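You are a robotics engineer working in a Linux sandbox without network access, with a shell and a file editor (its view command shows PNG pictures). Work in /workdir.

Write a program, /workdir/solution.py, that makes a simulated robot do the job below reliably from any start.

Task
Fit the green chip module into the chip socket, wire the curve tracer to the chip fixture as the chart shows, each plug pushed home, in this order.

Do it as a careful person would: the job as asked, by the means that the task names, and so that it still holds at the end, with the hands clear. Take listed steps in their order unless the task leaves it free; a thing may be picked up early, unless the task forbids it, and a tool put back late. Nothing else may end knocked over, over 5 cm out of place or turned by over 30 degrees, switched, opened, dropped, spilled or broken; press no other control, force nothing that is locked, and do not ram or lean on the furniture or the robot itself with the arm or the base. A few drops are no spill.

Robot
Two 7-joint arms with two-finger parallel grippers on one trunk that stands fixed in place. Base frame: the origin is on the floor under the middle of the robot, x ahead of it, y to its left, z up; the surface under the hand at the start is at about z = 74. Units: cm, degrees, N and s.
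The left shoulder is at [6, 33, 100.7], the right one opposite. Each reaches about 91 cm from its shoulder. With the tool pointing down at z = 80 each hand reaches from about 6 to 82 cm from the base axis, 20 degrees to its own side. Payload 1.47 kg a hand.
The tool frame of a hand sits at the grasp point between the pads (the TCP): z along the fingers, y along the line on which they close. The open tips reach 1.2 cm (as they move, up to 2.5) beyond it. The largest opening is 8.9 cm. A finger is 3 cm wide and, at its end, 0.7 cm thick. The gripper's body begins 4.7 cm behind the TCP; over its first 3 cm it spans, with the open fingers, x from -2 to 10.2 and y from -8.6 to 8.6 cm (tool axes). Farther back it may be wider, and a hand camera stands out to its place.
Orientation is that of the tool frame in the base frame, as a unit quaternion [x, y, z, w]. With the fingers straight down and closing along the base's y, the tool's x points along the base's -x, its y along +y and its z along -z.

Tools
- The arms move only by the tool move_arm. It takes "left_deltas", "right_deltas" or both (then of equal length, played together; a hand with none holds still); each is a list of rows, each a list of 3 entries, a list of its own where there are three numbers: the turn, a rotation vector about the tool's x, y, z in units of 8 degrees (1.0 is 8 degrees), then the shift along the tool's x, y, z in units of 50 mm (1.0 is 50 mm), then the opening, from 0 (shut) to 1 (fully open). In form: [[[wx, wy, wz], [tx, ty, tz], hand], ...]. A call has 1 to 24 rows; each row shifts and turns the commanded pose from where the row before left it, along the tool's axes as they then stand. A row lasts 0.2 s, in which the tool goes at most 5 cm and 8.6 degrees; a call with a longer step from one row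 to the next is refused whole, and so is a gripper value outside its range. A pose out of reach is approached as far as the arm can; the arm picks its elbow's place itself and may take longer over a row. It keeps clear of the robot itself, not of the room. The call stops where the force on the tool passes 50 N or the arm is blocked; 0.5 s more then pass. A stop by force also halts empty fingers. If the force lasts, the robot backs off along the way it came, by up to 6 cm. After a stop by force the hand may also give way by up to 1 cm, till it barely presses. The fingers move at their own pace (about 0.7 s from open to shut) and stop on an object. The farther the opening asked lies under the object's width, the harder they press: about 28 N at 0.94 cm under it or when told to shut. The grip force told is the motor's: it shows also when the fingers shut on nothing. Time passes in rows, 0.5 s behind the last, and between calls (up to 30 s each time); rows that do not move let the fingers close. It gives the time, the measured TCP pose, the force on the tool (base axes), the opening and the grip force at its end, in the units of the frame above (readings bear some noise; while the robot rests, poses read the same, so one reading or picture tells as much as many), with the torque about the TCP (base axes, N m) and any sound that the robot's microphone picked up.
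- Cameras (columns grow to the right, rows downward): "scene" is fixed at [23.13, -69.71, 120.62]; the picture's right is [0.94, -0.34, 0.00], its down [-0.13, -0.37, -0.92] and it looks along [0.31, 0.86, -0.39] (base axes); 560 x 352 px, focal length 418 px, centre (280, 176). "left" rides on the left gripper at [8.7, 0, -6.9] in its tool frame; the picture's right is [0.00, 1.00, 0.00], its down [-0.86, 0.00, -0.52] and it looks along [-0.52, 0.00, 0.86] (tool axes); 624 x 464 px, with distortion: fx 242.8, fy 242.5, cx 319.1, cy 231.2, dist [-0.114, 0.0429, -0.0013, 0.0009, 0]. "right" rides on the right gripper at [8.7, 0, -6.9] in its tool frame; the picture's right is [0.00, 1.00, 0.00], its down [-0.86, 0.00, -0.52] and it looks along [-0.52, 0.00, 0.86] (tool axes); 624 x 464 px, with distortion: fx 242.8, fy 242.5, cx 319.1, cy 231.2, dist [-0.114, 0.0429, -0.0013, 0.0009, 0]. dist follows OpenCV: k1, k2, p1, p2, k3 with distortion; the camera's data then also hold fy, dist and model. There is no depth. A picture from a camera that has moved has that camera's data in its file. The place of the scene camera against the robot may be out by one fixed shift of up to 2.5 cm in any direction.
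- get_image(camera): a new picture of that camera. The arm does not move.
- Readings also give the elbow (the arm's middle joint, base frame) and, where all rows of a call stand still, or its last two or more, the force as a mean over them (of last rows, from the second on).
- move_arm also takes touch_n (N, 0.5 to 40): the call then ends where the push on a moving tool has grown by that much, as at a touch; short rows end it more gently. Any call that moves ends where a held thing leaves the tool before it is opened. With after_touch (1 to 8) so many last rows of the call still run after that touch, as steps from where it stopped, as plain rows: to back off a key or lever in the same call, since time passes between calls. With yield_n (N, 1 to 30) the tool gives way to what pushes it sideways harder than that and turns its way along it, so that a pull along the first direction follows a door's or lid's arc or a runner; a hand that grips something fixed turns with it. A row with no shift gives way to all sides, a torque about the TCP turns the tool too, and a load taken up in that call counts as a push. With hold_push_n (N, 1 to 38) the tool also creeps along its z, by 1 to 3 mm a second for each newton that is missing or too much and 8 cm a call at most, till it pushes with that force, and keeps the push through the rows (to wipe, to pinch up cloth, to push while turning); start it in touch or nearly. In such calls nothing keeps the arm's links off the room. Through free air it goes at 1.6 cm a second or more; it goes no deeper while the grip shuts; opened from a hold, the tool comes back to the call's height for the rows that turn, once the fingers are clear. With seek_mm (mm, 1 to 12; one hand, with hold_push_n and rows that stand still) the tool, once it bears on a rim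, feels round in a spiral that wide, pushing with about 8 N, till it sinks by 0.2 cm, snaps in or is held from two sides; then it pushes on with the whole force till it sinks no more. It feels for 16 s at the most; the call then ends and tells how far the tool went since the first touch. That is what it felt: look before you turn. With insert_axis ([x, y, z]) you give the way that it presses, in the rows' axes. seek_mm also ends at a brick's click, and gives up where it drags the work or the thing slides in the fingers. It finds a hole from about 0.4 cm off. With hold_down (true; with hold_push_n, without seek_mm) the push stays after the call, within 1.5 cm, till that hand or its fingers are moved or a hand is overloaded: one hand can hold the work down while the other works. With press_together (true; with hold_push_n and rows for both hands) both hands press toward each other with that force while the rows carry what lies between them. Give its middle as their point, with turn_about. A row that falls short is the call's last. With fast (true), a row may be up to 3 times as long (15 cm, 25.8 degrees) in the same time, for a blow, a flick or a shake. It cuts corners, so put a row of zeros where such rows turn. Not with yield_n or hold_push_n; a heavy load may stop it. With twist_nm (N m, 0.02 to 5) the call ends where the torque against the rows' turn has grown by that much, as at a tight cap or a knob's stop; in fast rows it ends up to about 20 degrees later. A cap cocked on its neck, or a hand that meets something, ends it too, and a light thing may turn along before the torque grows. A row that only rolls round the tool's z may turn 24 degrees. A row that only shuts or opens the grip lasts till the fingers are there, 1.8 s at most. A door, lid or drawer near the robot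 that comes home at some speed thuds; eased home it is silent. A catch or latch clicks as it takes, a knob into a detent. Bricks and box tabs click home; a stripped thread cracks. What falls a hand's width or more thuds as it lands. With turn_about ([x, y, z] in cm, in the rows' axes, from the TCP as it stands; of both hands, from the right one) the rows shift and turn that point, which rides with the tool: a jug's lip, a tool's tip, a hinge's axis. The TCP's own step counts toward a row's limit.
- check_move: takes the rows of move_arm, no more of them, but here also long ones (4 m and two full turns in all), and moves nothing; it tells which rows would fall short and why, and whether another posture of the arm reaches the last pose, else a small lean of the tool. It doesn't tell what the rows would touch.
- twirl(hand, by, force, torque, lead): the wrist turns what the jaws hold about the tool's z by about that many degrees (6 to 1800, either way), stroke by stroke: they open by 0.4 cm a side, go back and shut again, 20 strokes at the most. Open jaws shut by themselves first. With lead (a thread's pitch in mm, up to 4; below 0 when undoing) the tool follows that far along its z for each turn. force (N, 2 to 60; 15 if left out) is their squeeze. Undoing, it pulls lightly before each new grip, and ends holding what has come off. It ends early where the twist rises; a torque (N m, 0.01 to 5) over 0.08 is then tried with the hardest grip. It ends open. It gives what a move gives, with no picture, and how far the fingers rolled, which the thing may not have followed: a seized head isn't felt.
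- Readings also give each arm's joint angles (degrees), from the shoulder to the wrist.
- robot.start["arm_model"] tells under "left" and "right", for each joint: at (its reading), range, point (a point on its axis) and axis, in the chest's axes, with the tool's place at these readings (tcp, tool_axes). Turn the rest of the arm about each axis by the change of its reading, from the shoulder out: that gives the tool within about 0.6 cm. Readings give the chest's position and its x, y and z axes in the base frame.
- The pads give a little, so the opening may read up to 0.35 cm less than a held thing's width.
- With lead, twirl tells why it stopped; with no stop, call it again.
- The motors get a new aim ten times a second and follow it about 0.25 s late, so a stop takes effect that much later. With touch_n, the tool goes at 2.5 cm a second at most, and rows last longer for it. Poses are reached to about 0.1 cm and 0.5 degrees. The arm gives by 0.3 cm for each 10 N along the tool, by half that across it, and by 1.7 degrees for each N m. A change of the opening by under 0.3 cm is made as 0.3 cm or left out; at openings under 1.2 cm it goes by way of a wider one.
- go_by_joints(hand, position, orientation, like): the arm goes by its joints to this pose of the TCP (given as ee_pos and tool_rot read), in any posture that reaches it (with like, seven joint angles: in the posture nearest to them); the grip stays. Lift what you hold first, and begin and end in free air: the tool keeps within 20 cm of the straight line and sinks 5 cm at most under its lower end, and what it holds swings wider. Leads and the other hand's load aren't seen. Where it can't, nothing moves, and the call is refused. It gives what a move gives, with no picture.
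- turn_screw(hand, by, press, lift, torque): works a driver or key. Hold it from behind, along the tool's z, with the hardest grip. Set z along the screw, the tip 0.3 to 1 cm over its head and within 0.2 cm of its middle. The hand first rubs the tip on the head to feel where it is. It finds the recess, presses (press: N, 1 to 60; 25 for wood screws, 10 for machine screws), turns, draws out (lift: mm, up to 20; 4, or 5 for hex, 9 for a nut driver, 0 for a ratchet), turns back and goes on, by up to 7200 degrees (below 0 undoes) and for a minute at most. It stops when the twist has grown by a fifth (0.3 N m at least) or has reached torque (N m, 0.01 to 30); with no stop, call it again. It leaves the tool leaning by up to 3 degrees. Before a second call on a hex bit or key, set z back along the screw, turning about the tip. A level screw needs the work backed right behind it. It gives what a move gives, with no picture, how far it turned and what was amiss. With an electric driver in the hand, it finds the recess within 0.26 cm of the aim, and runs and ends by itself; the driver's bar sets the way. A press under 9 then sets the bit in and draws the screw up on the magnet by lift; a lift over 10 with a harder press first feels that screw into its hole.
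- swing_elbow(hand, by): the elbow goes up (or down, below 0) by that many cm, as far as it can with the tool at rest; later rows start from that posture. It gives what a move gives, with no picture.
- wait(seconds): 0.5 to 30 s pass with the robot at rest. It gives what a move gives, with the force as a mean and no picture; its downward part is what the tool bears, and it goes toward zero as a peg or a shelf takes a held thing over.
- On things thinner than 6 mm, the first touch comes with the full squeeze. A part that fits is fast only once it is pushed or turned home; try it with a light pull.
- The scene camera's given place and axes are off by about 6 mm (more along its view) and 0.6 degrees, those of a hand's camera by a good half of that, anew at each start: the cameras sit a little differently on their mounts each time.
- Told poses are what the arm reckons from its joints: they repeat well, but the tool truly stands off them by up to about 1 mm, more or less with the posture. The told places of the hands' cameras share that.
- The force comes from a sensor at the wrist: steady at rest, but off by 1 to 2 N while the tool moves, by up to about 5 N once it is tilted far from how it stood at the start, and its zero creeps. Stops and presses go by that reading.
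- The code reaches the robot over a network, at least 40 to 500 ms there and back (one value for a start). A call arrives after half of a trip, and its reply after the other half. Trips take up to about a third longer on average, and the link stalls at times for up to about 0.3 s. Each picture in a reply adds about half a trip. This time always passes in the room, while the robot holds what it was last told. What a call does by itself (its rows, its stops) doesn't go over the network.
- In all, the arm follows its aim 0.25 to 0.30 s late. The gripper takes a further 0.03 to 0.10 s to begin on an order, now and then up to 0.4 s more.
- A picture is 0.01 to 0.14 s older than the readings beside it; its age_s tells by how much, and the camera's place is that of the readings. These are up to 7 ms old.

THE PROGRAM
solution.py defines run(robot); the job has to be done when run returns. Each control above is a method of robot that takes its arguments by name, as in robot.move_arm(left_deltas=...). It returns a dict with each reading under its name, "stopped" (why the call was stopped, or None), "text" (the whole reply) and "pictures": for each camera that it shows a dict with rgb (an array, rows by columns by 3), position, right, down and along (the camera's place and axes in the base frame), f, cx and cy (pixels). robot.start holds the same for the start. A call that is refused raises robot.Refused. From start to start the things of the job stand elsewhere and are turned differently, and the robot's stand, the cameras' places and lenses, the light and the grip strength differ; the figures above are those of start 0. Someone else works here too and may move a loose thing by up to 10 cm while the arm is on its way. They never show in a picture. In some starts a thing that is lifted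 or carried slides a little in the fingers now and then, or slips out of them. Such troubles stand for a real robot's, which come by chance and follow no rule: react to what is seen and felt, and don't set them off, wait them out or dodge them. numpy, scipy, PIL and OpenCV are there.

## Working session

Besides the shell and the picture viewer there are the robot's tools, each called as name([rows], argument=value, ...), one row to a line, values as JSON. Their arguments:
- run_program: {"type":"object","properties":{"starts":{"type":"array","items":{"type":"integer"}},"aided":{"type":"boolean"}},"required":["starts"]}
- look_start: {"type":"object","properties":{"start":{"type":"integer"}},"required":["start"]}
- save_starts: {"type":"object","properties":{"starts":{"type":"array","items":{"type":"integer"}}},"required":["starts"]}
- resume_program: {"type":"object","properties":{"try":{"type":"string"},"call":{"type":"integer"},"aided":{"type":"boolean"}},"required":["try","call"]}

Start 0 reads:
time_s: 0.0
left_ee_pos: [33.72, 19.9, 111.63]
left_tool_rot: [0.0, 1.0, 0.0, 0.0]
left_contact_force: [0.0, 0.0, 0.0]
left_wrist_torque: [0.0, 0.0, 0.0]
left_gripper_width: 8.89
left_gripper_force: 0.0
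left_joint angles: [66.0, -37.7, -26.3, 121.0, -15.7, 93.5, -136.4]
left_elbow: [2.4, 46.9, 126.81]
right_ee_pos: [38.81, -5.21, 110.42]
right_tool_rot: [0.001, 1.0, 0.0, 0.0]
right_contact_force: [0.0, 0.0, 0.0]
right_wrist_torque: [0.0, 0.0, 0.0]
right_gripper_width: 8.89
right_gripper_force: 0.1
right_joint angles: [36.4, -9.0, 3.4, 104.2, 0.6, 84.9, -140.2]
right_elbow: [6.3, -32.41, 130.49]
chest position: [0.01, -0.0, 100.7]
chest axes: [[1.0, -0.0002, 0.0], [0.0002, 1.0, 0.0], [0.0, 0.0, 1.0]]
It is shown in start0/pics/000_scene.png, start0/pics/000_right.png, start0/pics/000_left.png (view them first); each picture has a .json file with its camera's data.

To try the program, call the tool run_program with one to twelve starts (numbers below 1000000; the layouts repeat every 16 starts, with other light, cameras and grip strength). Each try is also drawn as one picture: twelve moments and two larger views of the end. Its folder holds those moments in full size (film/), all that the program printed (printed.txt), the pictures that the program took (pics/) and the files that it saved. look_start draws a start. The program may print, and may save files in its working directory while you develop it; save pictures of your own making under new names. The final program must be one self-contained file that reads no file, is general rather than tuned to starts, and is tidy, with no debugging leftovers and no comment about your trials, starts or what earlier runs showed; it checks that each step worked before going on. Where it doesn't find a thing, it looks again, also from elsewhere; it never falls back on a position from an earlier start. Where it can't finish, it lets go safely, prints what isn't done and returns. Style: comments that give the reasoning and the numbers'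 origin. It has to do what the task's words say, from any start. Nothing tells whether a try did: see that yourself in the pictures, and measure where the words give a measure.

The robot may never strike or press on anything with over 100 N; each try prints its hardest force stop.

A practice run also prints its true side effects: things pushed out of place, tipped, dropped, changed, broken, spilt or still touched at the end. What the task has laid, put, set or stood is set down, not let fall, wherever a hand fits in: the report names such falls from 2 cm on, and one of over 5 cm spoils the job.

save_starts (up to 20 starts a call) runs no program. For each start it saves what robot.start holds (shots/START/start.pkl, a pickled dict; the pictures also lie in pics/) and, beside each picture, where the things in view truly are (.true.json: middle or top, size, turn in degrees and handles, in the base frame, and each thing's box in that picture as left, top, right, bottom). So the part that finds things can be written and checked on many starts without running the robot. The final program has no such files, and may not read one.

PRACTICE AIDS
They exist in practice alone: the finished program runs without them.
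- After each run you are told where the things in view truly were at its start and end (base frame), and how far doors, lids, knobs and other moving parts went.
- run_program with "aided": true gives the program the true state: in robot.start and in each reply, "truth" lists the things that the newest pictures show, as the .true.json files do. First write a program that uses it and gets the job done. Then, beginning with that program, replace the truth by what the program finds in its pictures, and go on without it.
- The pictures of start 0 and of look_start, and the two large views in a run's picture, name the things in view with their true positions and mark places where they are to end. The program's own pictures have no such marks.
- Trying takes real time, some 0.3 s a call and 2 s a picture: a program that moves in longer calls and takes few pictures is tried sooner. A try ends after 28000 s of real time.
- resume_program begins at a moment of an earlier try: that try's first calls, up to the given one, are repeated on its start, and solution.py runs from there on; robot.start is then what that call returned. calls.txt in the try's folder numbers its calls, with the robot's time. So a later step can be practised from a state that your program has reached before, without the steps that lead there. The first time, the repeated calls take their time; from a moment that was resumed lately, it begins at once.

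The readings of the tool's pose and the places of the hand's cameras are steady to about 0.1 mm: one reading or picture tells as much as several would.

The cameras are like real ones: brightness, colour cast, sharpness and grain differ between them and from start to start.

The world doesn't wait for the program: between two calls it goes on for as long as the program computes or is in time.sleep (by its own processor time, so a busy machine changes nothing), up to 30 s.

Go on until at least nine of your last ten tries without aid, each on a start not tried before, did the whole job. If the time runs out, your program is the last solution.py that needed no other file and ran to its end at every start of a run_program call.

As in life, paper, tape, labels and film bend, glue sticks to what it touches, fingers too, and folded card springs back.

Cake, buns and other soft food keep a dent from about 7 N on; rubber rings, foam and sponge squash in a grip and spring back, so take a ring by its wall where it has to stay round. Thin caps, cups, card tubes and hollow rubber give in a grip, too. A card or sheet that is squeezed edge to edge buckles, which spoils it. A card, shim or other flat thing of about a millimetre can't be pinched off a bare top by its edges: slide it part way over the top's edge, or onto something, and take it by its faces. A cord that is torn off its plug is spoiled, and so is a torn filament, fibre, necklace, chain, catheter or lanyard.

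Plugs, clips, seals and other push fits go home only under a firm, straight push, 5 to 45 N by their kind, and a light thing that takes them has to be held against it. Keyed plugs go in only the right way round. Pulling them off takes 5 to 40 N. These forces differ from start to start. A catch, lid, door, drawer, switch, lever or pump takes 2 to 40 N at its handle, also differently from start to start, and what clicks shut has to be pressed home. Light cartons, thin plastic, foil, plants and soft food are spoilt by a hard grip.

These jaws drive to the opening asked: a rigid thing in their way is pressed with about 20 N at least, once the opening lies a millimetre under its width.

```bash
cd /workdir && ls -laR . | head -50 && cat start0/pics/*.json; nproc; free -g; python3 -c "import cv2, scipy, numpy; print(cv2.__version__, scipy.__version__, numpy.__version__)"; python3 --version
```

```text
.:
total 16
drwxr-xr-x  4 agent agent 4096 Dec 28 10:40 .
drwxr-xr-x 22 root  root  4096 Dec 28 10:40 ..
drwxr-xr-x  2 agent agent 4096 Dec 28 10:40 pics
drwxr-xr-x  3 agent agent 4096 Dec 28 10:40 start0

./pics:
total 8
drwxr-xr-x 2 agent agent 4096 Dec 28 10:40 .
drwxr-xr-x 4 agent agent 4096 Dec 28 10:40 ..

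./start0:
total 12
drwxr-xr-x 3 agent agent 4096 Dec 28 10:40 .
drwxr-xr-x 4 agent agent 4096 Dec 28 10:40 ..
drwxr-xr-x 2 agent agent 4096 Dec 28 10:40 pics

./start0/pics:
total 1240
drwxr-xr-x 2 agent agent   4096 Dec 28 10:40 .
drwxr-xr-x 3 agent agent   4096 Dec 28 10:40 ..
-rw-r--r-- 1 agent agent    269 Jan  1  1970 000_left.json
-rw-r--r-- 1 agent agent 471523 Jan  1  1970 000_left.png
-rw-r--r-- 1 agent agent    268 Jan  1  1970 000_right.json
-rw-r--r-- 1 agent agent 441953 Jan  1  1970 000_right.png
-rw-r--r-- 1 agent agent    196 Jan  1  1970 000_scene.json
-rw-r--r-- 1 agent agent 331433 Jan  1  1970 000_scene.png
{"position": [25.27, 20.01, 118.48], "right": [-0.0003, 1.0, 0.0006], "down": [0.8558, -0.0, 0.5172], "along": [0.5172, 0.0007, -0.8558], "f": 242.8, "cx": 319.1, "cy": 231.2, "fy": 242.5, "dist": [-0.114, 0.0429, -0.0013, 0.0009, 0], "model": "radial", "age_s": 0.085}{"position": [30.13, -5.13, 117.38], "right": [0.0007, 1.0, 0.0002], "down": [0.856, -0.0006, 0.517], "along": [0.517, -0.0001, -0.856], "f": 242.8, "cx": 319.1, "cy": 231.2, "fy": 242.5, "dist": [-0.114, 0.0429, -0.0013, 0.0009, 0], "model": "radial", "age_s": 0.087}{"position": [23.13, -69.71, 120.62], "right": [0.9409, -0.3386, 0.0], "down": [-0.1333, -0.3703, -0.9193], "along": [0.3113, 0.865, -0.3935], "f": 417.5, "cx": 280.0, "cy": 176.0, "age_s": 0.101}2
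               total        used        free      shared  buff/cache   available
Mem:               3           0           3           0           0           3
Swap:              0           0           0
4.12.0 1.16.1 2.3.5
Python 3.13.15
```

View /workdir/start0/pics/000_scene.png

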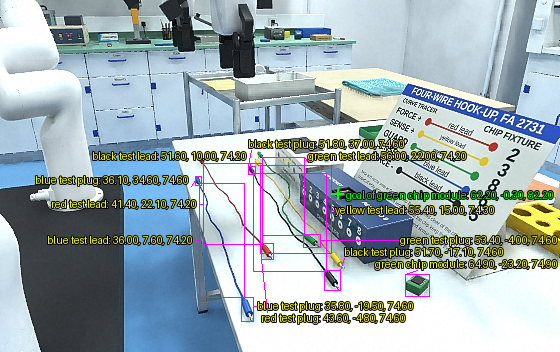

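View /workdir/start0/pics/000_right.png

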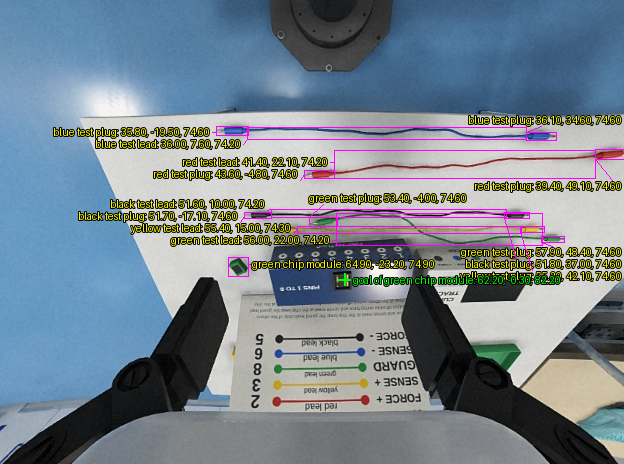

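View /workdir/start0/pics/000_left.png

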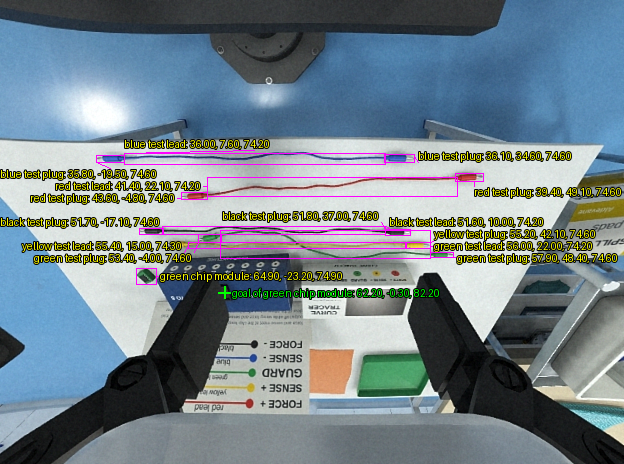

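save_starts(starts=[0,1,2,3,4,5,6,7,8,9,10,11,12,13,14,15])

```text
shots/0: start.pkl, pics/000_scene.true.json, pics/000_right.true.json, pics/000_left.true.json
shots/1: start.pkl, pics/000_scene.true.json, pics/000_right.true.json, pics/000_left.true.json
shots/2: start.pkl, pics/000_scene.true.json, pics/000_right.true.json, pics/000_left.true.json
shots/3: start.pkl, pics/000_scene.true.json, pics/000_right.true.json, pics/000_left.true.json
shots/4: start.pkl, pics/000_scene.true.json, pics/000_right.true.json, pics/000_left.true.json
shots/5: start.pkl, pics/000_scene.true.json, pics/000_right.true.json, pics/000_left.true.json
shots/6: start.pkl, pics/000_scene.true.json, pics/000_right.true.json, pics/000_left.true.json
shots/7: start.pkl, pics/000_scene.true.json, pics/000_right.true.json, pics/000_left.true.json
shots/8: start.pkl, pics/000_scene.true.json, pics/000_right.true.json, pics/000_left.true.json
shots/9: start.pkl, pics/000_scene.true.json, pics/000_right.true.json, pics/000_left.true.json
shots/10: start.pkl, pics/000_scene.true.json, pics/000_right.true.json, pics/000_left.true.json
shots/11: start.pkl, pics/000_scene.true.json, pics/000_right.true.json, pics/000_left.true.json
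shots/12: start.pkl, pics/000_scene.true.json, pics/000_right.true.json, pics/000_left.true.json
shots/13: start.pkl, pics/000_scene.true.json, pics/000_right.true.json, pics/000_left.true.json
shots/14: start.pkl, pics/000_scene.true.json, pics/000_right.true.json, pics/000_left.true.json
shots/15: start.pkl, pics/000_scene.true.json, pics/000_right.true.json, pics/000_left.true.json
```

```bash
cd /workdir && ls -R shots/0 && cat shots/0/pics/000_left.true.json && python3 -c "
import pickle
d=pickle.load(open('shots/0/start.pkl','rb'))
for k,v in d.items():
    if k=='pictures':
        for kk,vv in v.items(): print(kk,{a:(b if a!='rgb' else b.shape) for a,b in vv.items()})
    else: print(k,':',v)
"
```

```text
shots/0:
pics
start.pkl

shots/0/pics:
000_left.json
000_left.png
000_left.true.json
000_right.json
000_right.png
000_right.true.json
000_scene.json
000_scene.png
000_scene.true.json
{"time_s": 0.0, "things": [{"name": "green chip module", "centre": [64.9, -23.2, 74.9], "size": [2.6, 3.4, 1.9], "yaw": -63.0, "tilt": 0, "foot_top_z": [74.0, 75.9], "box": [136, 268, 156, 284]}, {"name": "chip socket", "top": [62.2, -0.3, 82.2], "size": [2.7, 3.5], "yaw": -86.0}, {"name": "blue test lead", "centre": [36.0, 7.6, 74.2], "corners": [[35.8, -17.0, 74.6], [36.1, 32.0, 74.6], [36.1, 32.0, 74.6], [35.8, -17.0, 74.6]], "top_z": 74.6, "box": [124, 153, 385, 164]}, {"name": "blue test plug", "centre": [36.1, 34.6, 74.6], "size": [1.2, 1.2, 5.5], "yaw": 0.0, "tilt": 90, "foot_top_z": [73.9, 75.3], "box": [384, 154, 414, 162]}, {"name": "blue test plug", "centre": [35.8, -19.5, 74.6], "size": [1.2, 1.2, 5.5], "yaw": 179.0, "tilt": 90, "foot_top_z": [73.9, 75.3], "box": [96, 155, 124, 162]}, {"name": "red test lead", "centre": [41.4, 22.1, 74.2], "corners": [[43.4, -2.3, 74.6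], [39.6, 46.5, 74.6], [39.6, 46.5, 74.6], [43.4, -2.3, 74.6]], "top_z": 74.6, "box": [207, 177, 457, 196]}, {"name": "red test plug", "centre": [39.4, 49.1, 74.6], "size": [1.2, 1.2, 5.5], "yaw": -176.0, "tilt": 90, "foot_top_z": [73.9, 75.3], "box": [455, 173, 483, 181]}, {"name": "red test plug", "centre": [43.6, -4.8, 74.6], "size": [1.2, 1.2, 5.5], "yaw": 5.0, "tilt": 90, "foot_top_z": [73.9, 75.3], "box": [181, 192, 207, 199]}, {"name": "green test lead", "centre": [56.0, 22.0, 74.2], "corners": [[57.8, 45.9, 74.6], [57.8, 45.9, 74.6], [52.8, -1.5, 74.6], [52.8, -1.5, 74.6]], "top_z": 74.6, "box": [220, 230, 430, 258]}, {"name": "green test plug", "centre": [57.9, 48.4, 74.6], "size": [1.2, 1.2, 5.5], "yaw": 178.0, "tilt": 90, "foot_top_z": [73.9, 75.3], "box": [430, 252, 453, 257]}, {"name": "green test plug", "centre": [53.4, -4.0, 74.6], "size": [1.2, 1.2, 5.5], "yaw": 14.0, "tilt": 90, "foot_top_z": [73.9, 75.3], "box": [198, 234, 221, 242]}, {"name": "black test lead", "centre": [51.6, 10.0, 74.2], "corners": [[51.7, -14.5, 74.6], [51.8, 34.5, 74.6], [51.8, 34.5, 74.6], [51.7, -14.5, 74.6]], "top_z": 74.6, "box": [162, 226, 385, 234]}, {"name": "black test plug", "centre": [51.8, 37.0, 74.6], "size": [1.2, 1.2, 5.5], "yaw": 168.0, "tilt": 90, "foot_top_z": [74.0, 75.2], "box": [385, 229, 410, 235]}, {"name": "black test plug", "centre": [51.7, -17.1, 74.6], "size": [1.2, 1.2, 5.5], "yaw": 19.0, "tilt": 90, "foot_top_z": [74.0, 75.2], "box": [139, 228, 163, 234]}, {"name": "yellow test lead", "centre": [55.4, 15.0, 74.3], "corners": [[55.2, -9.5, 74.6], [55.2, 39.5, 74.6], [55.2, 39.5, 74.6], [55.2, -9.5, 74.6]], "top_z": 74.6, "box": [188, 242, 406, 248]}, {"name": "yellow test plug", "centre": [55.2, 42.1, 74.6], "size": [1.2, 1.2, 5.5], "yaw": 177.0, "tilt":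 90, "foot_top_z": [74.0, 75.3], "box": [405, 242, 430, 248]}]}stopped : None
text : time_s: 0.0
left_ee_pos: [33.72, 19.9, 111.63]
left_tool_rot: [0.0, 1.0, 0.0, 0.0]
left_contact_force: [0.0, 0.0, 0.0]
left_wrist_torque: [0.0, 0.0, 0.0]
left_gripper_width: 8.89
left_gripper_force: 0.0
left_joint angles: [66.0, -37.7, -26.3, 121.0, -15.7, 93.5, -136.4]
left_elbow: [2.4, 46.9, 126.81]
right_ee_pos: [38.81, -5.21, 110.42]
right_tool_rot: [0.001, 1.0, 0.0, 0.0]
right_contact_force: [0.0, 0.0, 0.0]
right_wrist_torque: [0.0, 0.0, 0.0]
right_gripper_width: 8.89
right_gripper_force: 0.1
right_joint angles: [36.4, -9.0, 3.4, 104.2, 0.6, 84.9, -140.2]
right_elbow: [6.3, -32.41, 130.49]
chest position: [0.01, -0.0, 100.7]
chest axes: [[1.0, -0.0002, 0.0], [0.0002, 1.0, 0.0], [0.0, 0.0, 1.0]]
time_s : 0.0
left_ee_pos : [33.72, 19.9, 111.63]
left_tool_rot : [0.0, 1.0, 0.0, 0.0]
left_contact_force : [0.0, 0.0, 0.0]
left_wrist_torque : [0.0, 0.0, 0.0]
left_gripper_width : 8.89
left_gripper_force : 0.0
left_joint angles : [66.0, -37.7, -26.3, 121.0, -15.7, 93.5, -136.4]
left_elbow : [2.4, 46.9, 126.81]
right_ee_pos : [38.81, -5.21, 110.42]
right_tool_rot : [0.001, 1.0, 0.0, 0.0]
right_contact_force : [0.0, 0.0, 0.0]
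right_wrist_torque : [0.0, 0.0, 0.0]
right_gripper_width : 8.89
right_gripper_force : 0.1
right_joint angles : [36.4, -9.0, 3.4, 104.2, 0.6, 84.9, -140.2]
right_elbow : [6.3, -32.41, 130.49]
chest position : [0.01, -0.0, 100.7]
chest axes : [[1.0, -0.0002, 0.0], [0.0002, 1.0, 0.0], [0.0, 0.0, 1.0]]
scene {'position': array([ 23.13, -69.71, 120.62]), 'right': array([ 0.9409, -0.3386,  0.    ]), 'down': array([-0.1333, -0.3703, -0.9193]), 'along': array([ 0.3113,  0.865 , -0.3935]), 'f': 417.5, 'cx': 280.0, 'cy': 176.0, 'age_s': 0.101, 'rgb': (352, 560, 3)}
right {'position': array([ 30.13,  -5.13, 117.38]), 'right': array([7.e-04, 1.e+00, 2.e-04]), 'down': array([ 8.56e-01, -6.00e-04,  5.17e-01]), 'along': array([ 5.17e-01, -1.00e-04, -8.56e-01]), 'f': 242.8, 'cx': 319.1, 'cy': 231.2, 'fy': 242.5, 'dist': array([-0.114 ,  0.0429, -0.0013,  0.0009,  0.    ]), 'model': 'radial', 'age_s': 0.087, 'rgb': (464, 624, 3)}
left {'position': array([ 25.27,  20.01, 118.48]), 'right': array([-3.e-04,  1.e+00,  6.e-04]), 'down': array([ 0.8558, -0.    ,  0.5172]), 'along': array([ 5.172e-01,  7.000e-04, -8.558e-01]), 'f': 242.8, 'cx': 319.1, 'cy': 231.2, 'fy': 242.5, 'dist': array([-0.114 ,  0.0429, -0.0013,  0.0009,  0.    ]), 'model': 'radial', 'age_s': 0.085, 'rgb': (464, 624, 3)}
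arm_model : {'left': {'at': [65.98, -37.68, -26.3, 121.05, -15.75, 93.54, -136.38], 'range': [[-175.0, 175.0], [-116.0, 118.0], [-175.0, 175.0], [-3.0, 181.0], [-175.0, 175.0], [-95.0, 178.0], [-175.0, 175.0]], 'point': [[6.0, 33.0, 0.0], [6.0, 33.0, 0.0], [-1.29, 49.36, 23.19], [2.35, 46.9, 26.07], [28.22, 25.15, 35.61], [28.22, 25.15, 35.61], [33.71, 19.91, 25.91]], 'axis': [[0.0, 0.0, -1.0], [0.9134, 0.4071, 0.0], [0.2489, -0.5583, -0.7914], [0.6761, 0.6853, -0.2708], [-0.7225, 0.6886, -0.0613], [0.6899, 0.7239, 0.0001], [0.0002, -0.0003, 1.0]], 'slides': [False, False, False, False, False, False, False], 'tcp': [33.71, 19.92, 10.93], 'tool_axes': [[-1.0, 0.0001, 0.0002], [0.0001, 1.0, 0.0003], [-0.0002, 0.0003, -1.0]]}, 'right': {'at': [36.45, -9.01, 3.43, 104.18, 0.56, 84.86, -140.17], 'range': [[-175.0, 175.0], [-116.0, 118.0], [-175.0, 175.0], [-3.0, 181.0], [-175.0, 175.0], [-95.0, 178.0], [-175.0, 175.0]], 'point': [[6.0, -33.0, 0.0], [6.0, -33.0, 0.0], [2.31, -35.73, 28.94], [6.29, -32.4, 29.76], [32.99, -10.06, 34.38], [32.99, -10.06, 34.38], [38.82, -5.2, 24.68]], 'axis': [[0.0, 0.0, 1.0], [-0.5941, 0.8044, 0.0], [-0.126, -0.093, 0.9877], [-0.6406, 0.7678, -0.0094], [0.7653, 0.6374, -0.0903], [-0.64, 0.7684, 0.0004], [-0.0008, -0.0002, -1.0]], 'slides': [False, False, False, False, False, False, False], 'tcp': [38.81, -5.21, 9.7], 'tool_axes': [[-1.0, 0.0008, 0.0008], [0.0008, 1.0, -0.0002], [-0.0008, -0.0002, -1.0]]}}
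```

```bash
cd /workdir && mkdir -p v && cat > mont.py <<'E'
import sys, cv2, numpy as np
def mont(files,out,cols=2,scale=1):
    ims=[cv2.imread(f) if isinstance(f,str) else f for f in files]
    ims=[cv2.resize(i,None,fx=scale,fy=scale,interpolation=cv2.INTER_CUBIC) for i in ims]
    h=max(i.shape[0] for i in ims); w=max(i.shape[1] for i in ims)
    rows=(len(ims)+cols-1)//cols
    M=np.zeros((rows*h,cols*w,3),np.uint8)
    for k,i in enumerate(ims):
        M[(k//cols)*h:(k//cols)*h+i.shape[0],(k%cols)*w:(k%cols)*w+i.shape[1]]=i
    cv2.imwrite(out,M)
if __name__=='__main__':
    mont(sys.argv[4:],sys.argv[1],int(sys.argv[2]),float(sys.argv[3]))
E
python3 mont.py v/a.png 3 1 shots/{0,1,2,3,4,5,6,7,8}/pics/000_scene.png
python3 mont.py v/b.png 3 1 shots/{9,10,11,12,13,14,15}/pics/000_scene.png
python3 mont.py v/c.png 1 3 shots/0/pics/000_scene.png
python3 - <<'E'
import json,pickle
for s in range(16):
    th={}
    for c in ['scene','left','right']:
        for t in json.load(open(f'/workdir/shots/{s}/pics/000_{c}.true.json'))['things']:
            th[(t['name'],tuple(t.get('centre',t.get('top'))))]=t
    d=pickle.load(open(f'/workdir/shots/{s}/start.pkl','rb'))
    print('---',s,d['left_ee_pos'],d['right_ee_pos'],d['chest position'])
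    for (n,c),t in sorted(th.items()):
        if 'lead' in n: continue
        print('  ',n,c,t.get('size') if 'plug' not in n else '',t.get('yaw'),t.get('tilt'))
E
```

```text
--- 0 [33.72, 19.9, 111.63] [38.81, -5.21, 110.42] [0.01, -0.0, 100.7]
   black test plug (51.7, -17.1, 74.6)  19.0 90
   black test plug (51.8, 37.0, 74.6)  168.0 90
   blue test plug (35.8, -19.5, 74.6)  179.0 90
   blue test plug (36.1, 34.6, 74.6)  0.0 90
   chip socket (62.2, -0.3, 82.2) [2.7, 3.5] -86.0 None
   green chip module (64.9, -23.2, 74.9) [2.6, 3.4, 1.9] -63.0 0
   green test plug (53.4, -4.0, 74.6)  14.0 90
   green test plug (57.9, 48.4, 74.6)  178.0 90
   red test plug (39.4, 49.1, 74.6)  -176.0 90
   red test plug (43.6, -4.8, 74.6)  5.0 90
   yellow test plug (55.2, 42.1, 74.6)  177.0 90
--- 1 [35.87, 15.75, 110.0] [36.52, -14.08, 113.05] [-0.01, -0.0, 100.7]
   black test plug (45.7, 18.8, 74.6)  165.0 90
   black test plug (52.4, -34.9, 74.6)  147.0 90
   blue test plug (35.1, 39.8, 74.6)  11.0 90
   blue test plug (39.9, -14.0, 74.6)  -165.0 89
   chip socket (57.3, -10.0, 82.2) [2.7, 3.5] -92.0 None
   green chip module (45.3, -36.5, 74.9) [2.6, 3.4, 1.9] 54.0 0
   green test plug (38.3, -29.7, 74.6)  -2.0 90
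   green test plug (41.8, 24.3, 74.6)  175.0 90
   red test plug (30.7, -22.4, 74.6)  -4.0 90
   red test plug (34.8, 31.5, 74.6)  179.0 90
   yellow test plug (47.7, 39.9, 74.6)  5.0 90
--- 2 [43.16, 32.36, 106.36] [38.12, -8.96, 107.81] [-0.02, -0.0, 100.7]
   black test plug (50.7, -16.5, 74.6)  39.0 90
   black test plug (51.8, 37.5, 74.6)  172.0 90
   blue test plug (43.8, -2.9, 74.6)  175.0 90
   blue test plug (47.1, 51.0, 74.6)  -5.0 90
   chip socket (63.9, -2.2, 82.2) [2.7, 3.5] -90.0 None
   green chip module (44.1, -26.9, 74.9) [2.6, 3.4, 1.9] 145.0 0
   green test plug (45.3, 37.9, 74.6)  -17.0 90
   green test plug (45.7, -15.3, 74.6)  179.0 90
   red test plug (36.0, 41.0, 74.6)  -174.0 90
   red test plug (42.4, -12.8, 74.6)  7.0 90
   yellow test plug (56.9, 30.1, 74.6)  47.0 90
--- 3 [44.75, 11.8, 103.8] [41.06, -26.69, 112.35] [0.0, 0.01, 100.7]
   black test plug (48.5, -28.8, 74.6)  4.0 90
   black test plug (51.7, 25.1, 74.6)  -174.0 90
   blue test plug (37.0, 33.7, 74.6)  3.0 90
   blue test plug (39.0, -20.3, 74.6)  -178.0 90
   chip socket (62.0, -14.6, 82.3) [2.7, 3.5] -92.0 None
   green chip module (60.3, -32.2, 74.9) [2.6, 3.4, 1.9] 6.0 0
   green test plug (45.5, 15.8, 74.6)  -7.0 90
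   green test plug (54.3, -36.5, 74.6)  -170.0 90
   red test plug (47.9, 33.5, 74.6)  -5.0 90
   red test plug (53.0, -19.2, 74.6)  179.0 90
   yellow test plug (56.5, 12.9, 74.6)  52.0 90
--- 4 [34.96, 17.62, 109.94] [37.06, -12.62, 108.64] [0.01, -0.01, 100.7]
   black test plug (53.4, -29.1, 74.6)  38.0 90
   black test plug (57.2, 24.9, 74.6)  169.0 90
   blue test plug (42.5, -16.4, 74.6)  179.0 90
   blue test plug (42.9, 37.7, 74.6)  0.0 90
   chip socket (68.9, -11.5, 82.2) [2.7, 3.5] -90.0 None
   green chip module (72.5, -33.8, 74.9) [2.6, 3.4, 1.9] 0.0 0
   green test plug (49.8, -23.6, 74.6)  -4.0 90
   green test plug (50.8, 29.9, 74.6)  179.0 90
   red test plug (49.0, -36.0, 74.6)  1.0 90
   red test plug (49.1, 17.8, 74.6)  178.0 90
   yellow test plug (58.8, 32.9, 74.6)  6.0 90
--- 5 [35.51, 29.7, 110.74] [39.05, -3.68, 108.21] [-0.0, -0.02, 100.7]
   black test plug (41.0, -9.6, 74.6)  31.0 90
   black test plug (46.0, 44.1, 74.6)  170.0 90
   blue test plug (32.7, 1.6, 74.6)  168.0 90
   blue test plug (43.2, 54.6, 74.6)  -11.0 90
   chip socket (56.5, 2.8, 82.2) [2.7, 3.5] -92.0 None
   green chip module (43.6, -23.3, 74.9) [2.6, 3.4, 1.9] 41.0 0
   green test plug (41.8, 34.9, 74.6)  176.0 90
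   green test plug (49.3, -18.1, 74.6)  8.0 90
   red test plug (31.1, -11.8, 74.6)  -5.0 90
   red test plug (36.5, 42.0, 74.6)  174.0 90
   yellow test plug (54.6, 53.0, 74.6)  2.0 90
--- 6 [40.49, 22.52, 109.21] [38.43, -7.55, 109.05] [0.01, 0.01, 100.7]
   black test plug (51.4, -22.1, 74.6)  177.0 90
   black test plug (52.6, 31.8, 74.6)  129.0 90
   blue test plug (36.2, -24.9, 74.6)  179.0 90
   blue test plug (36.5, 29.2, 74.6)  0.0 90
   chip socket (62.3, -0.6, 82.2) [2.7, 3.5] -94.0 None
   green chip module (59.2, -18.3, 74.9) [2.6, 3.4, 1.9] 72.0 0
   green test plug (39.9, 47.2, 74.6)  -177.0 90
   green test plug (46.2, -6.5, 74.6)  12.0 90
   red test plug (38.4, -16.8, 74.6)  177.0 90
   red test plug (42.9, 37.0, 74.6)  -25.0 88
   yellow test plug (49.2, 38.3, 74.6)  4.0 90
--- 7 [35.07, 17.37, 112.53] [44.22, -13.72, 104.33] [0.0, 0.0, 100.7]
   black test plug (50.8, -14.7, 74.6)  41.0 90
   black test plug (51.6, 39.4, 74.6)  172.0 90
   blue test plug (37.7, 32.0, 74.6)  0.0 90
   blue test plug (38.2, -22.1, 74.6)  180.0 90
   chip socket (63.1, -7.1, 82.2) [2.7, 3.5] -91.0 None
   green chip module (63.1, -33.6, 74.9) [2.6, 3.4, 1.9] -43.0 0
   green test plug (45.0, -23.0, 74.6)  2.0 90
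   green test plug (45.3, 31.0, 74.6)  179.0 90
   red test plug (38.2, 40.5, 74.6)  -177.0 90
   red test plug (41.1, -13.5, 74.6)  4.0 90
   yellow test plug (56.9, 31.8, 74.6)  -2.0 90
--- 8 [43.36, 16.19, 107.25] [36.91, -13.03, 107.71] [0.01, -0.0, 100.69]
   black test plug (53.9, 21.6, 74.6)  170.0 90
   black test plug (54.2, -32.5, 74.6)  53.0 90
   blue test plug (47.1, -13.4, 74.6)  171.0 90
   blue test plug (55.2, 40.0, 74.6)  -5.0 90
   chip socket (67.0, -11.2, 82.2) [2.7, 3.5] -93.0 None
   green chip module (46.5, -37.1, 74.9) [2.6, 3.4, 1.9] -67.0 0
   green test plug (46.4, 30.6, 74.6)  -177.0 90
   green test plug (50.9, -23.3, 74.6)  8.0 90
   red test plug (44.5, 41.1, 74.6)  -179.0 90
   red test plug (45.8, -12.9, 74.6)  0.0 90
   yellow test plug (58.8, 26.5, 74.6)  5.0 90
--- 9 [37.66, 10.68, 109.97] [43.16, -16.77, 107.36] [0.0, -0.0, 100.69]
   black test plug (44.3, 25.4, 74.6)  172.0 90
   black test plug (45.9, -28.6, 74.6)  54.0 90
   blue test plug (33.7, 30.2, 74.6)  1.0 90
   blue test plug (34.4, -23.9, 74.6)  -179.0 90
   chip socket (56.9, -12.3, 82.2) [2.7, 3.5] -88.0 None
   green chip module (47.4, -39.4, 74.9) [2.6, 3.4, 1.9] 44.0 0
   green test plug (38.4, 31.4, 74.6)  -178.0 90
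   green test plug (40.3, -22.5, 74.6)  2.0 90
   red test plug (35.1, -15.6, 74.6)  -2.0 90
   red test plug (45.1, 37.1, 74.6)  169.0 90
   yellow test plug (51.3, 30.1, 74.6)  3.0 90
--- 10 [33.72, 19.93, 113.59] [38.6, -6.75, 113.41] [-0.0, -0.0, 100.69]
   black test plug (55.2, 27.8, 74.6)  2.0 90
   black test plug (65.9, -24.1, 74.6)  -169.0 90
   blue test plug (42.1, -15.3, 74.6)  178.0 90
   blue test plug (43.7, 38.8, 74.6)  -1.0 90
   chip socket (68.0, -2.0, 82.2) [2.7, 3.5] -87.0 None
   green chip module (58.7, -25.3, 74.9) [2.6, 3.4, 1.9] -64.0 0
   green test plug (46.4, -16.8, 74.6)  -2.0 90
   green test plug (50.6, 37.1, 74.6)  175.0 90
   red test plug (45.9, -4.5, 74.6)  -1.0 90
   red test plug (47.4, 49.6, 74.6)  178.0 90
   yellow test plug (56.9, 45.7, 74.6)  -178.0 90
--- 11 [36.49, 14.18, 114.03] [36.4, -14.48, 114.07] [-0.0, -0.0, 100.68]
   black test plug (54.6, 25.3, 74.6)  175.0 90
   black test plug (55.7, -28.7, 74.6)  41.0 90
   blue test plug (43.1, -28.2, 74.6)  179.0 90
   blue test plug (43.8, 25.9, 74.6)  0.0 90
   chip socket (67.7, -11.0, 82.2) [2.7, 3.5] -87.0 None
   green chip module (55.9, -37.5, 74.9) [2.6, 3.4, 1.9] -163.0 0
   green test plug (50.6, 41.4, 74.6)  -180.0 90
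   green test plug (52.1, -12.7, 74.6)  4.0 90
   red test plug (47.6, 34.7, 74.6)  -180.0 90
   red test plug (48.5, -19.4, 74.6)  2.0 90
   yellow test plug (65.2, 41.7, 74.6)  -1.0 90
--- 12 [37.93, 26.43, 109.74] [44.9, -11.24, 104.44] [-0.02, -0.01, 100.7]
   black test plug (32.3, 43.4, 74.6)  13.0 90
   black test plug (41.8, -9.0, 74.6)  -167.0 89
   blue test plug (29.0, -0.1, 74.6)  172.0 90
   blue test plug (31.0, 53.3, 74.6)  -3.0 90
   chip socket (52.8, -1.5, 82.2) [2.7, 3.5] -88.0 None
   green chip module (51.3, -20.0, 74.9) [2.6, 3.4, 1.9] 8.0 0
   green test plug (40.3, -23.3, 74.6)  3.0 90
   green test plug (41.4, 29.6, 74.6)  172.0 90
   red test plug (26.7, -17.9, 74.6)  174.0 90
   red test plug (32.4, 35.4, 74.7)  -20.0 89
   yellow test plug (44.2, 39.3, 74.6)  -3.0 90
--- 13 [39.07, 24.75, 107.12] [38.53, -7.21, 110.89] [0.01, 0.02, 100.7]
   black test plug (50.2, -8.8, 74.6)  38.0 90
   black test plug (52.3, 45.2, 74.6)  171.0 90
   blue test plug (36.3, -4.0, 74.6)  172.0 90
   blue test plug (43.7, 49.6, 74.6)  -7.0 90
   chip socket (61.8, -1.7, 82.2) [2.7, 3.5] -92.0 None
   green chip module (52.1, -15.8, 74.9) [2.6, 3.4, 1.9] -29.0 0
   green test plug (38.0, -16.9, 74.6)  -8.0 90
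   green test plug (46.2, 36.3, 74.6)  171.0 90
   red test plug (41.2, 38.7, 74.6)  -1.0 89
   red test plug (43.4, -15.2, 74.6)  -178.0 90
   yellow test plug (59.0, 48.4, 74.6)  -1.0 90
--- 14 [43.67, 39.9, 107.87] [51.72, -3.17, 104.31] [-0.01, -0.0, 100.69]
   black test plug (46.8, 48.4, 74.6)  171.0 90
   black test plug (47.9, -5.7, 74.6)  55.0 90
   blue test plug (37.4, 4.5, 74.6)  169.0 90
   blue test plug (46.8, 57.6, 74.6)  -9.0 90
   chip socket (61.9, 4.3, 82.3) [2.7, 3.5] -89.0 None
   green chip module (36.3, -11.9, 74.9) [2.6, 3.4, 1.9] -76.0 0
   green test plug (47.9, 34.9, 74.6)  -174.0 90
   green test plug (55.1, -18.7, 74.6)  10.0 90
   red test plug (40.6, 38.0, 74.6)  12.0 90
   red test plug (41.1, -15.9, 74.6)  178.0 90
   yellow test plug (57.1, 37.9, 74.6)  10.0 90
--- 15 [39.1, 24.74, 109.75] [45.78, -7.11, 112.93] [0.01, -0.03, 100.73]
   black test plug (57.4, 35.8, 74.6)  177.0 90
   black test plug (62.1, -18.1, 74.6)  53.0 90
   blue test plug (41.7, -12.2, 74.6)  177.0 90
   blue test plug (44.3, 41.8, 74.6)  -2.0 90
   chip socket (67.8, 4.1, 82.2) [2.7, 3.5] -94.0 None
   green chip module (71.0, -16.1, 74.9) [2.6, 3.4, 1.9] -44.0 0
   green test plug (47.3, -11.8, 74.6)  -1.0 90
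   green test plug (50.2, 42.3, 74.6)  176.0 90
   red test plug (53.3, 35.0, 74.6)  -177.0 90
   red test plug (56.8, -19.0, 74.6)  4.0 90
   yellow test plug (53.7, 47.1, 74.6)  11.0 90
```

View /workdir/v/a.png

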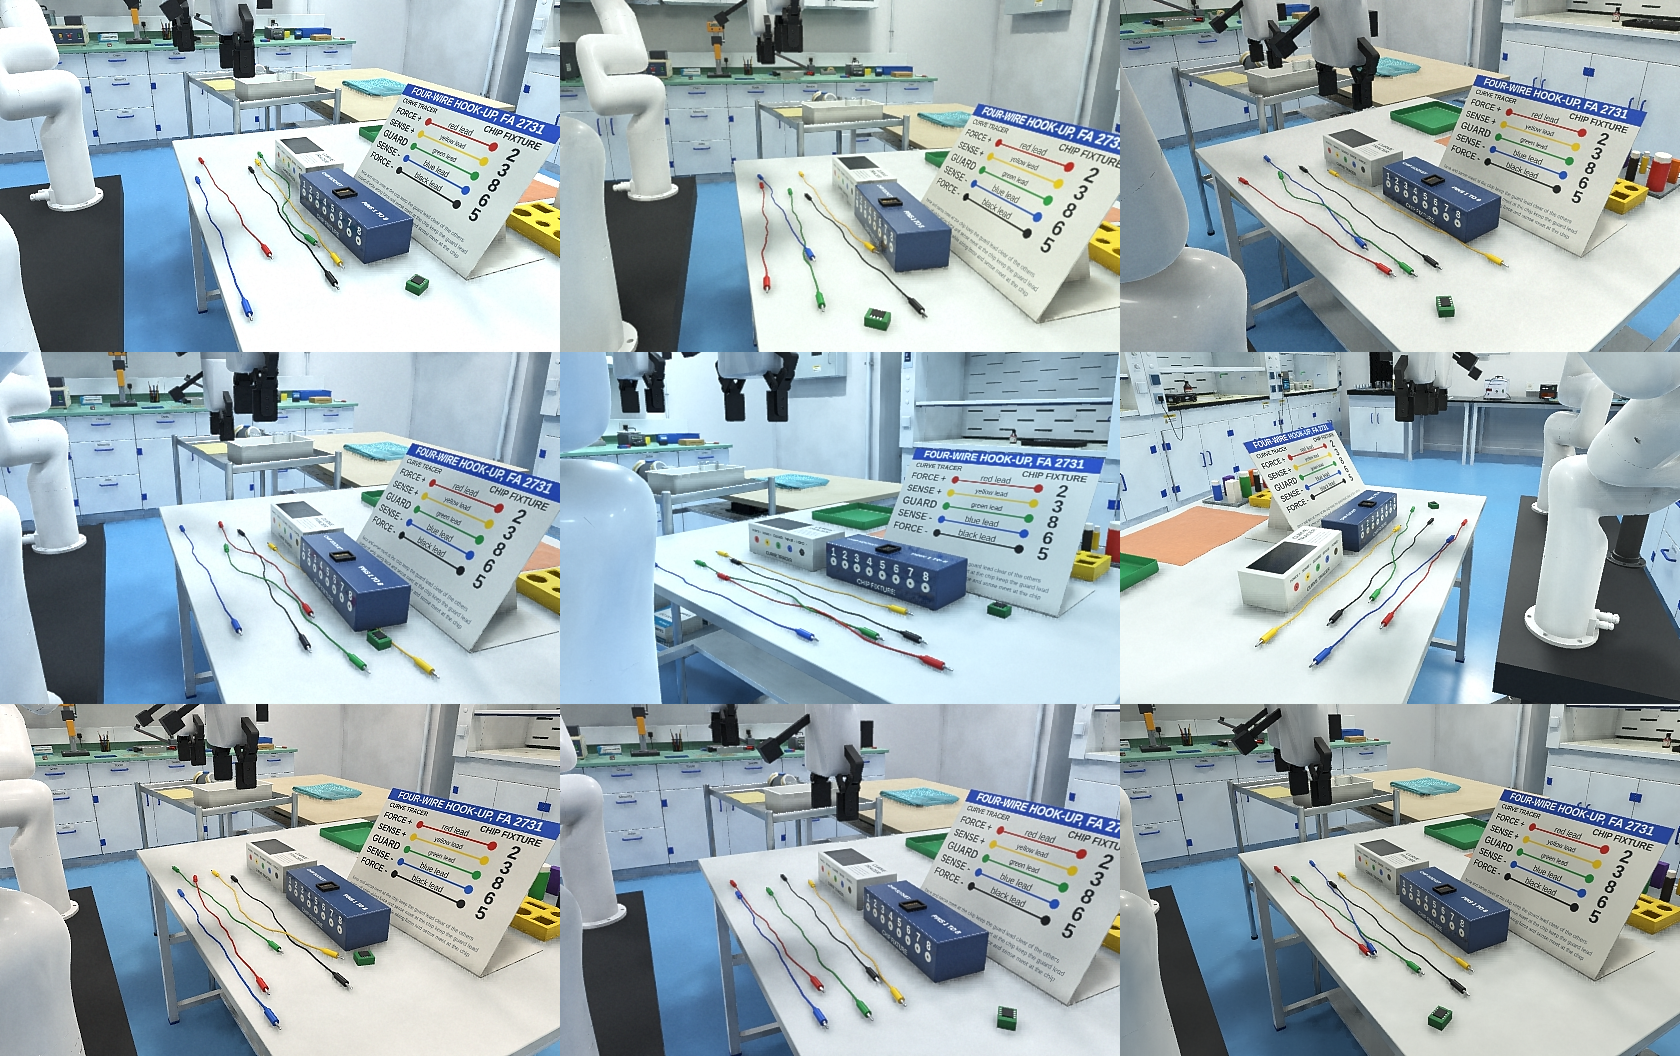

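View /workdir/v/b.png

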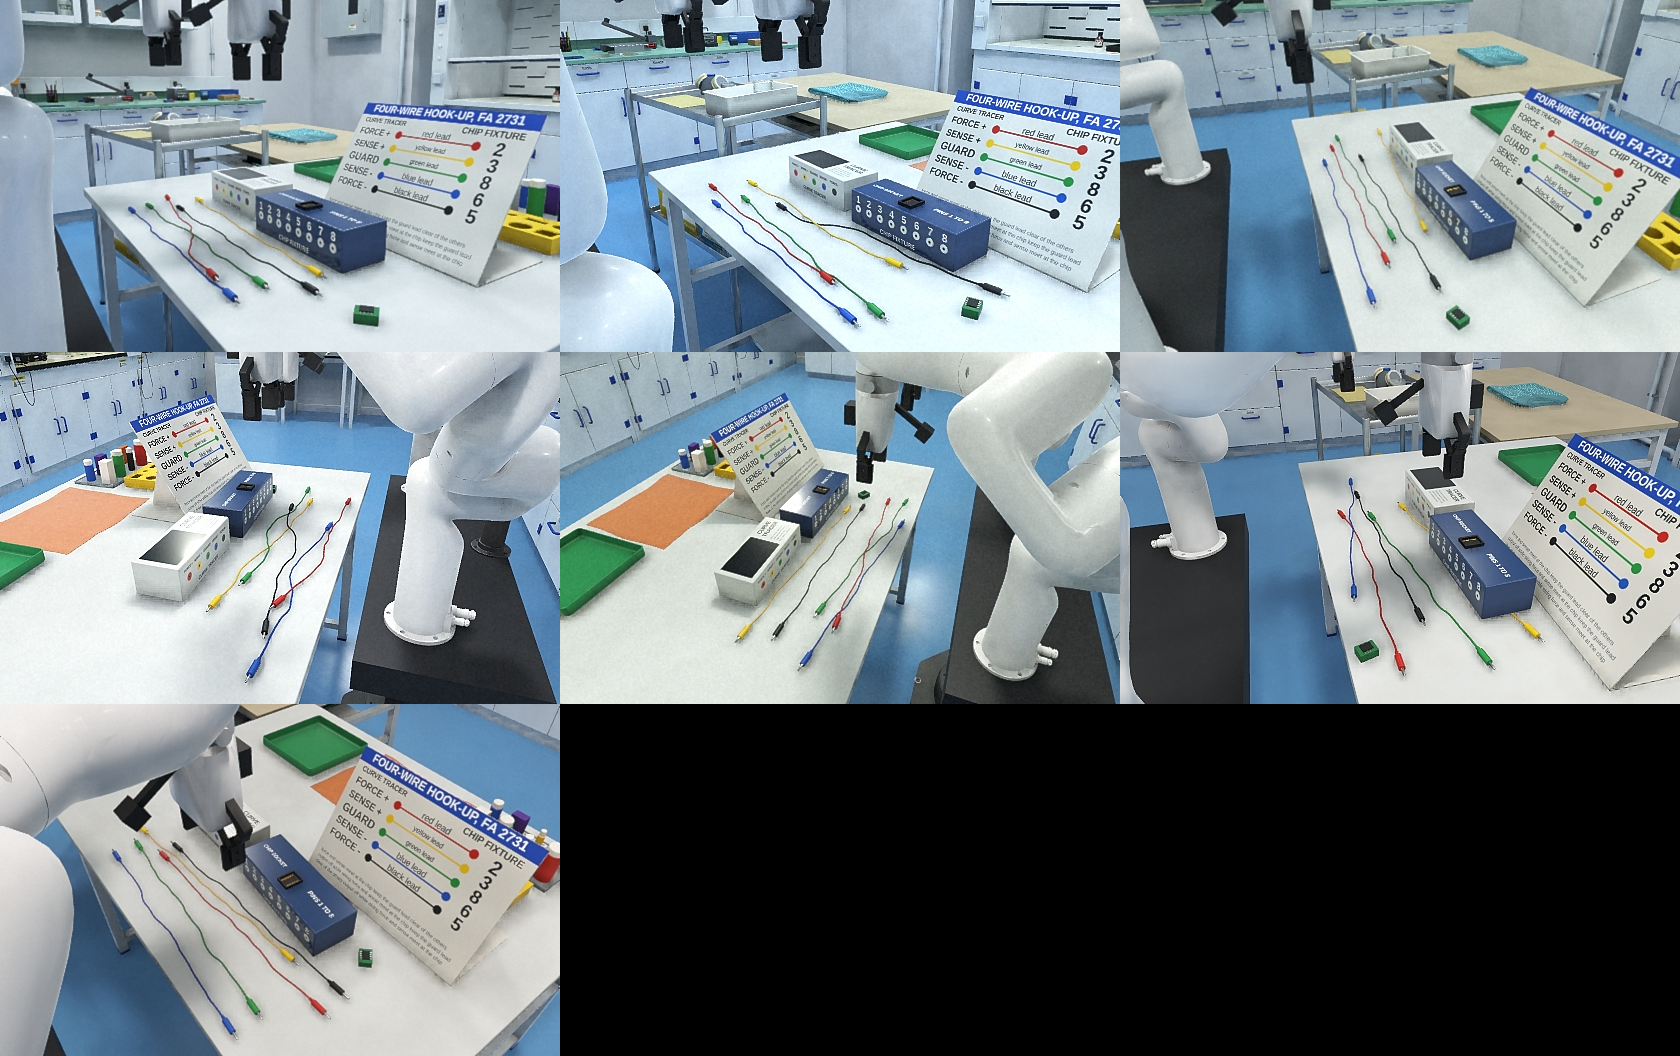

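View /workdir/v/c.png

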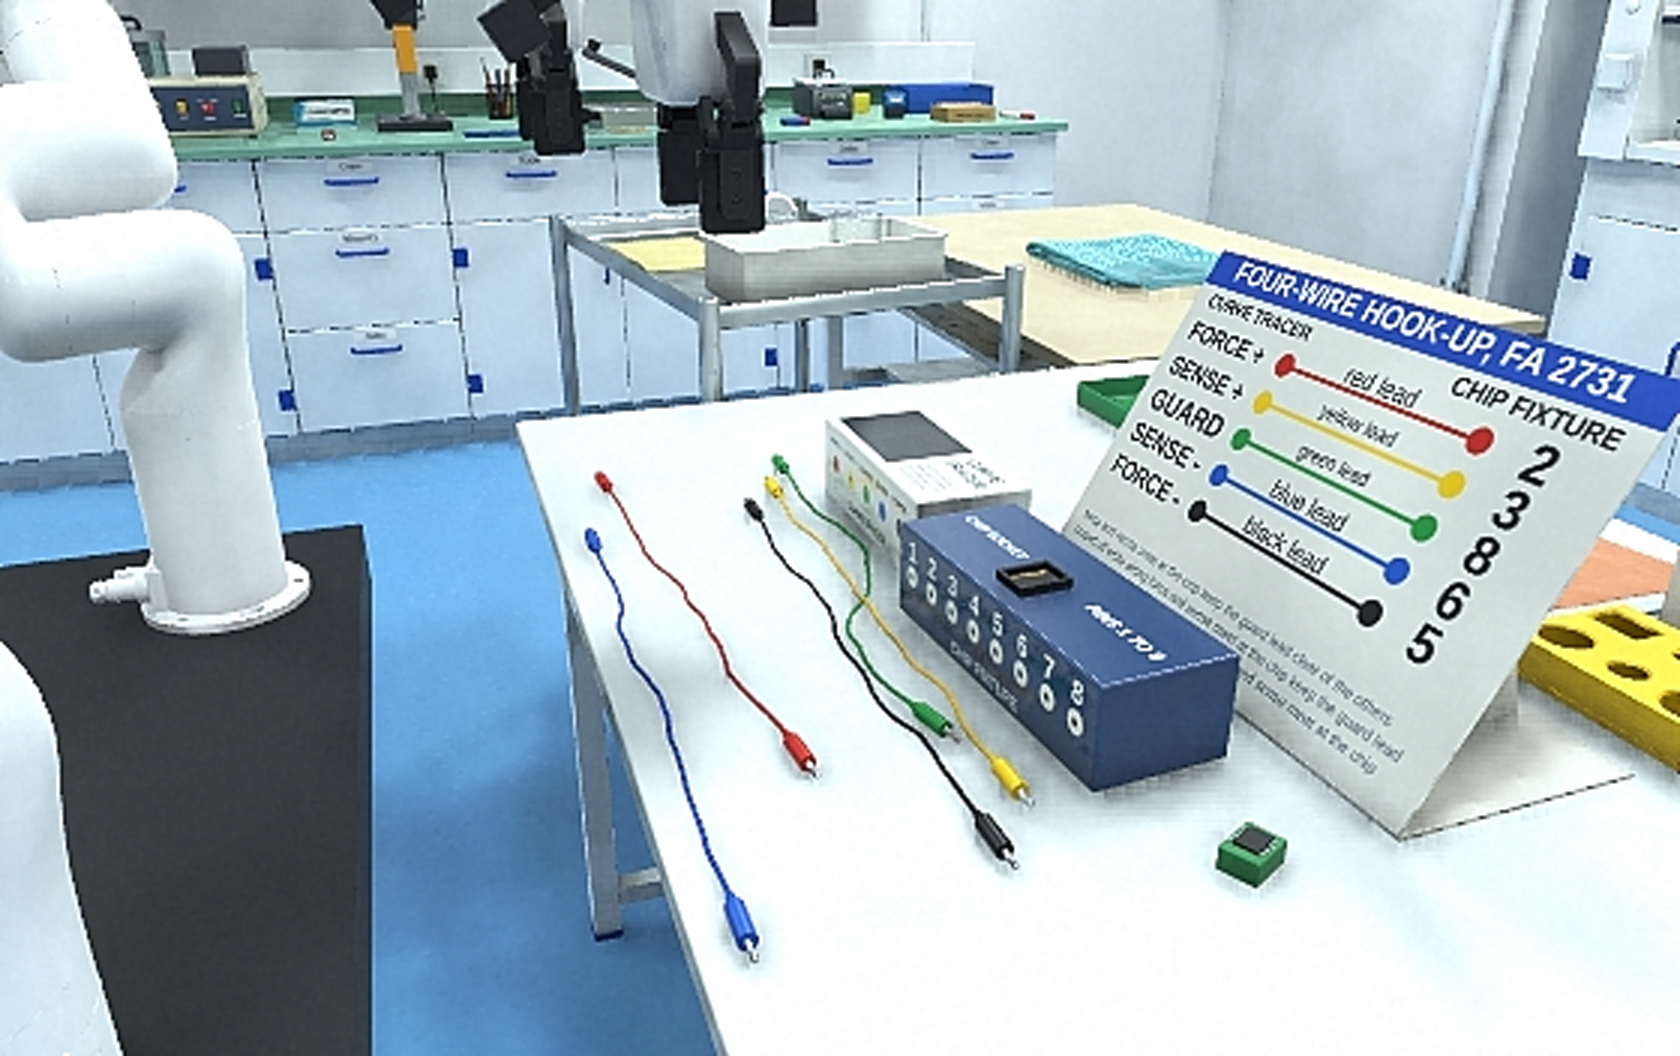

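```bash
cd /workdir && python3 - <<'E'
import cv2
from mont import mont
ims=[]
for s in range(8):
    for c in ['right','left']:
        im=cv2.imread(f'shots/{s}/pics/000_{c}.png')[90:340]
        cv2.putText(im,f'{s}{c}',(5,20),0,0.7,(0,0,255),2)
        ims.append(im)
mont(ims[:8],'v/a.png',2,1.4)
mont(ims[8:],'v/b.png',2,1.4)
ims=[]
for s in range(8,16):
    for c in ['right','left']:
        im=cv2.imread(f'shots/{s}/pics/000_{c}.png')[90:340]
        cv2.putText(im,f'{s}{c}',(5,20),0,0.7,(0,0,255),2)
        ims.append(im)
mont(ims[:8],'v/c.png',2,1.4)
mont(ims[8:],'v/d.png',2,1.4)
E
```

```text
(no output)
```

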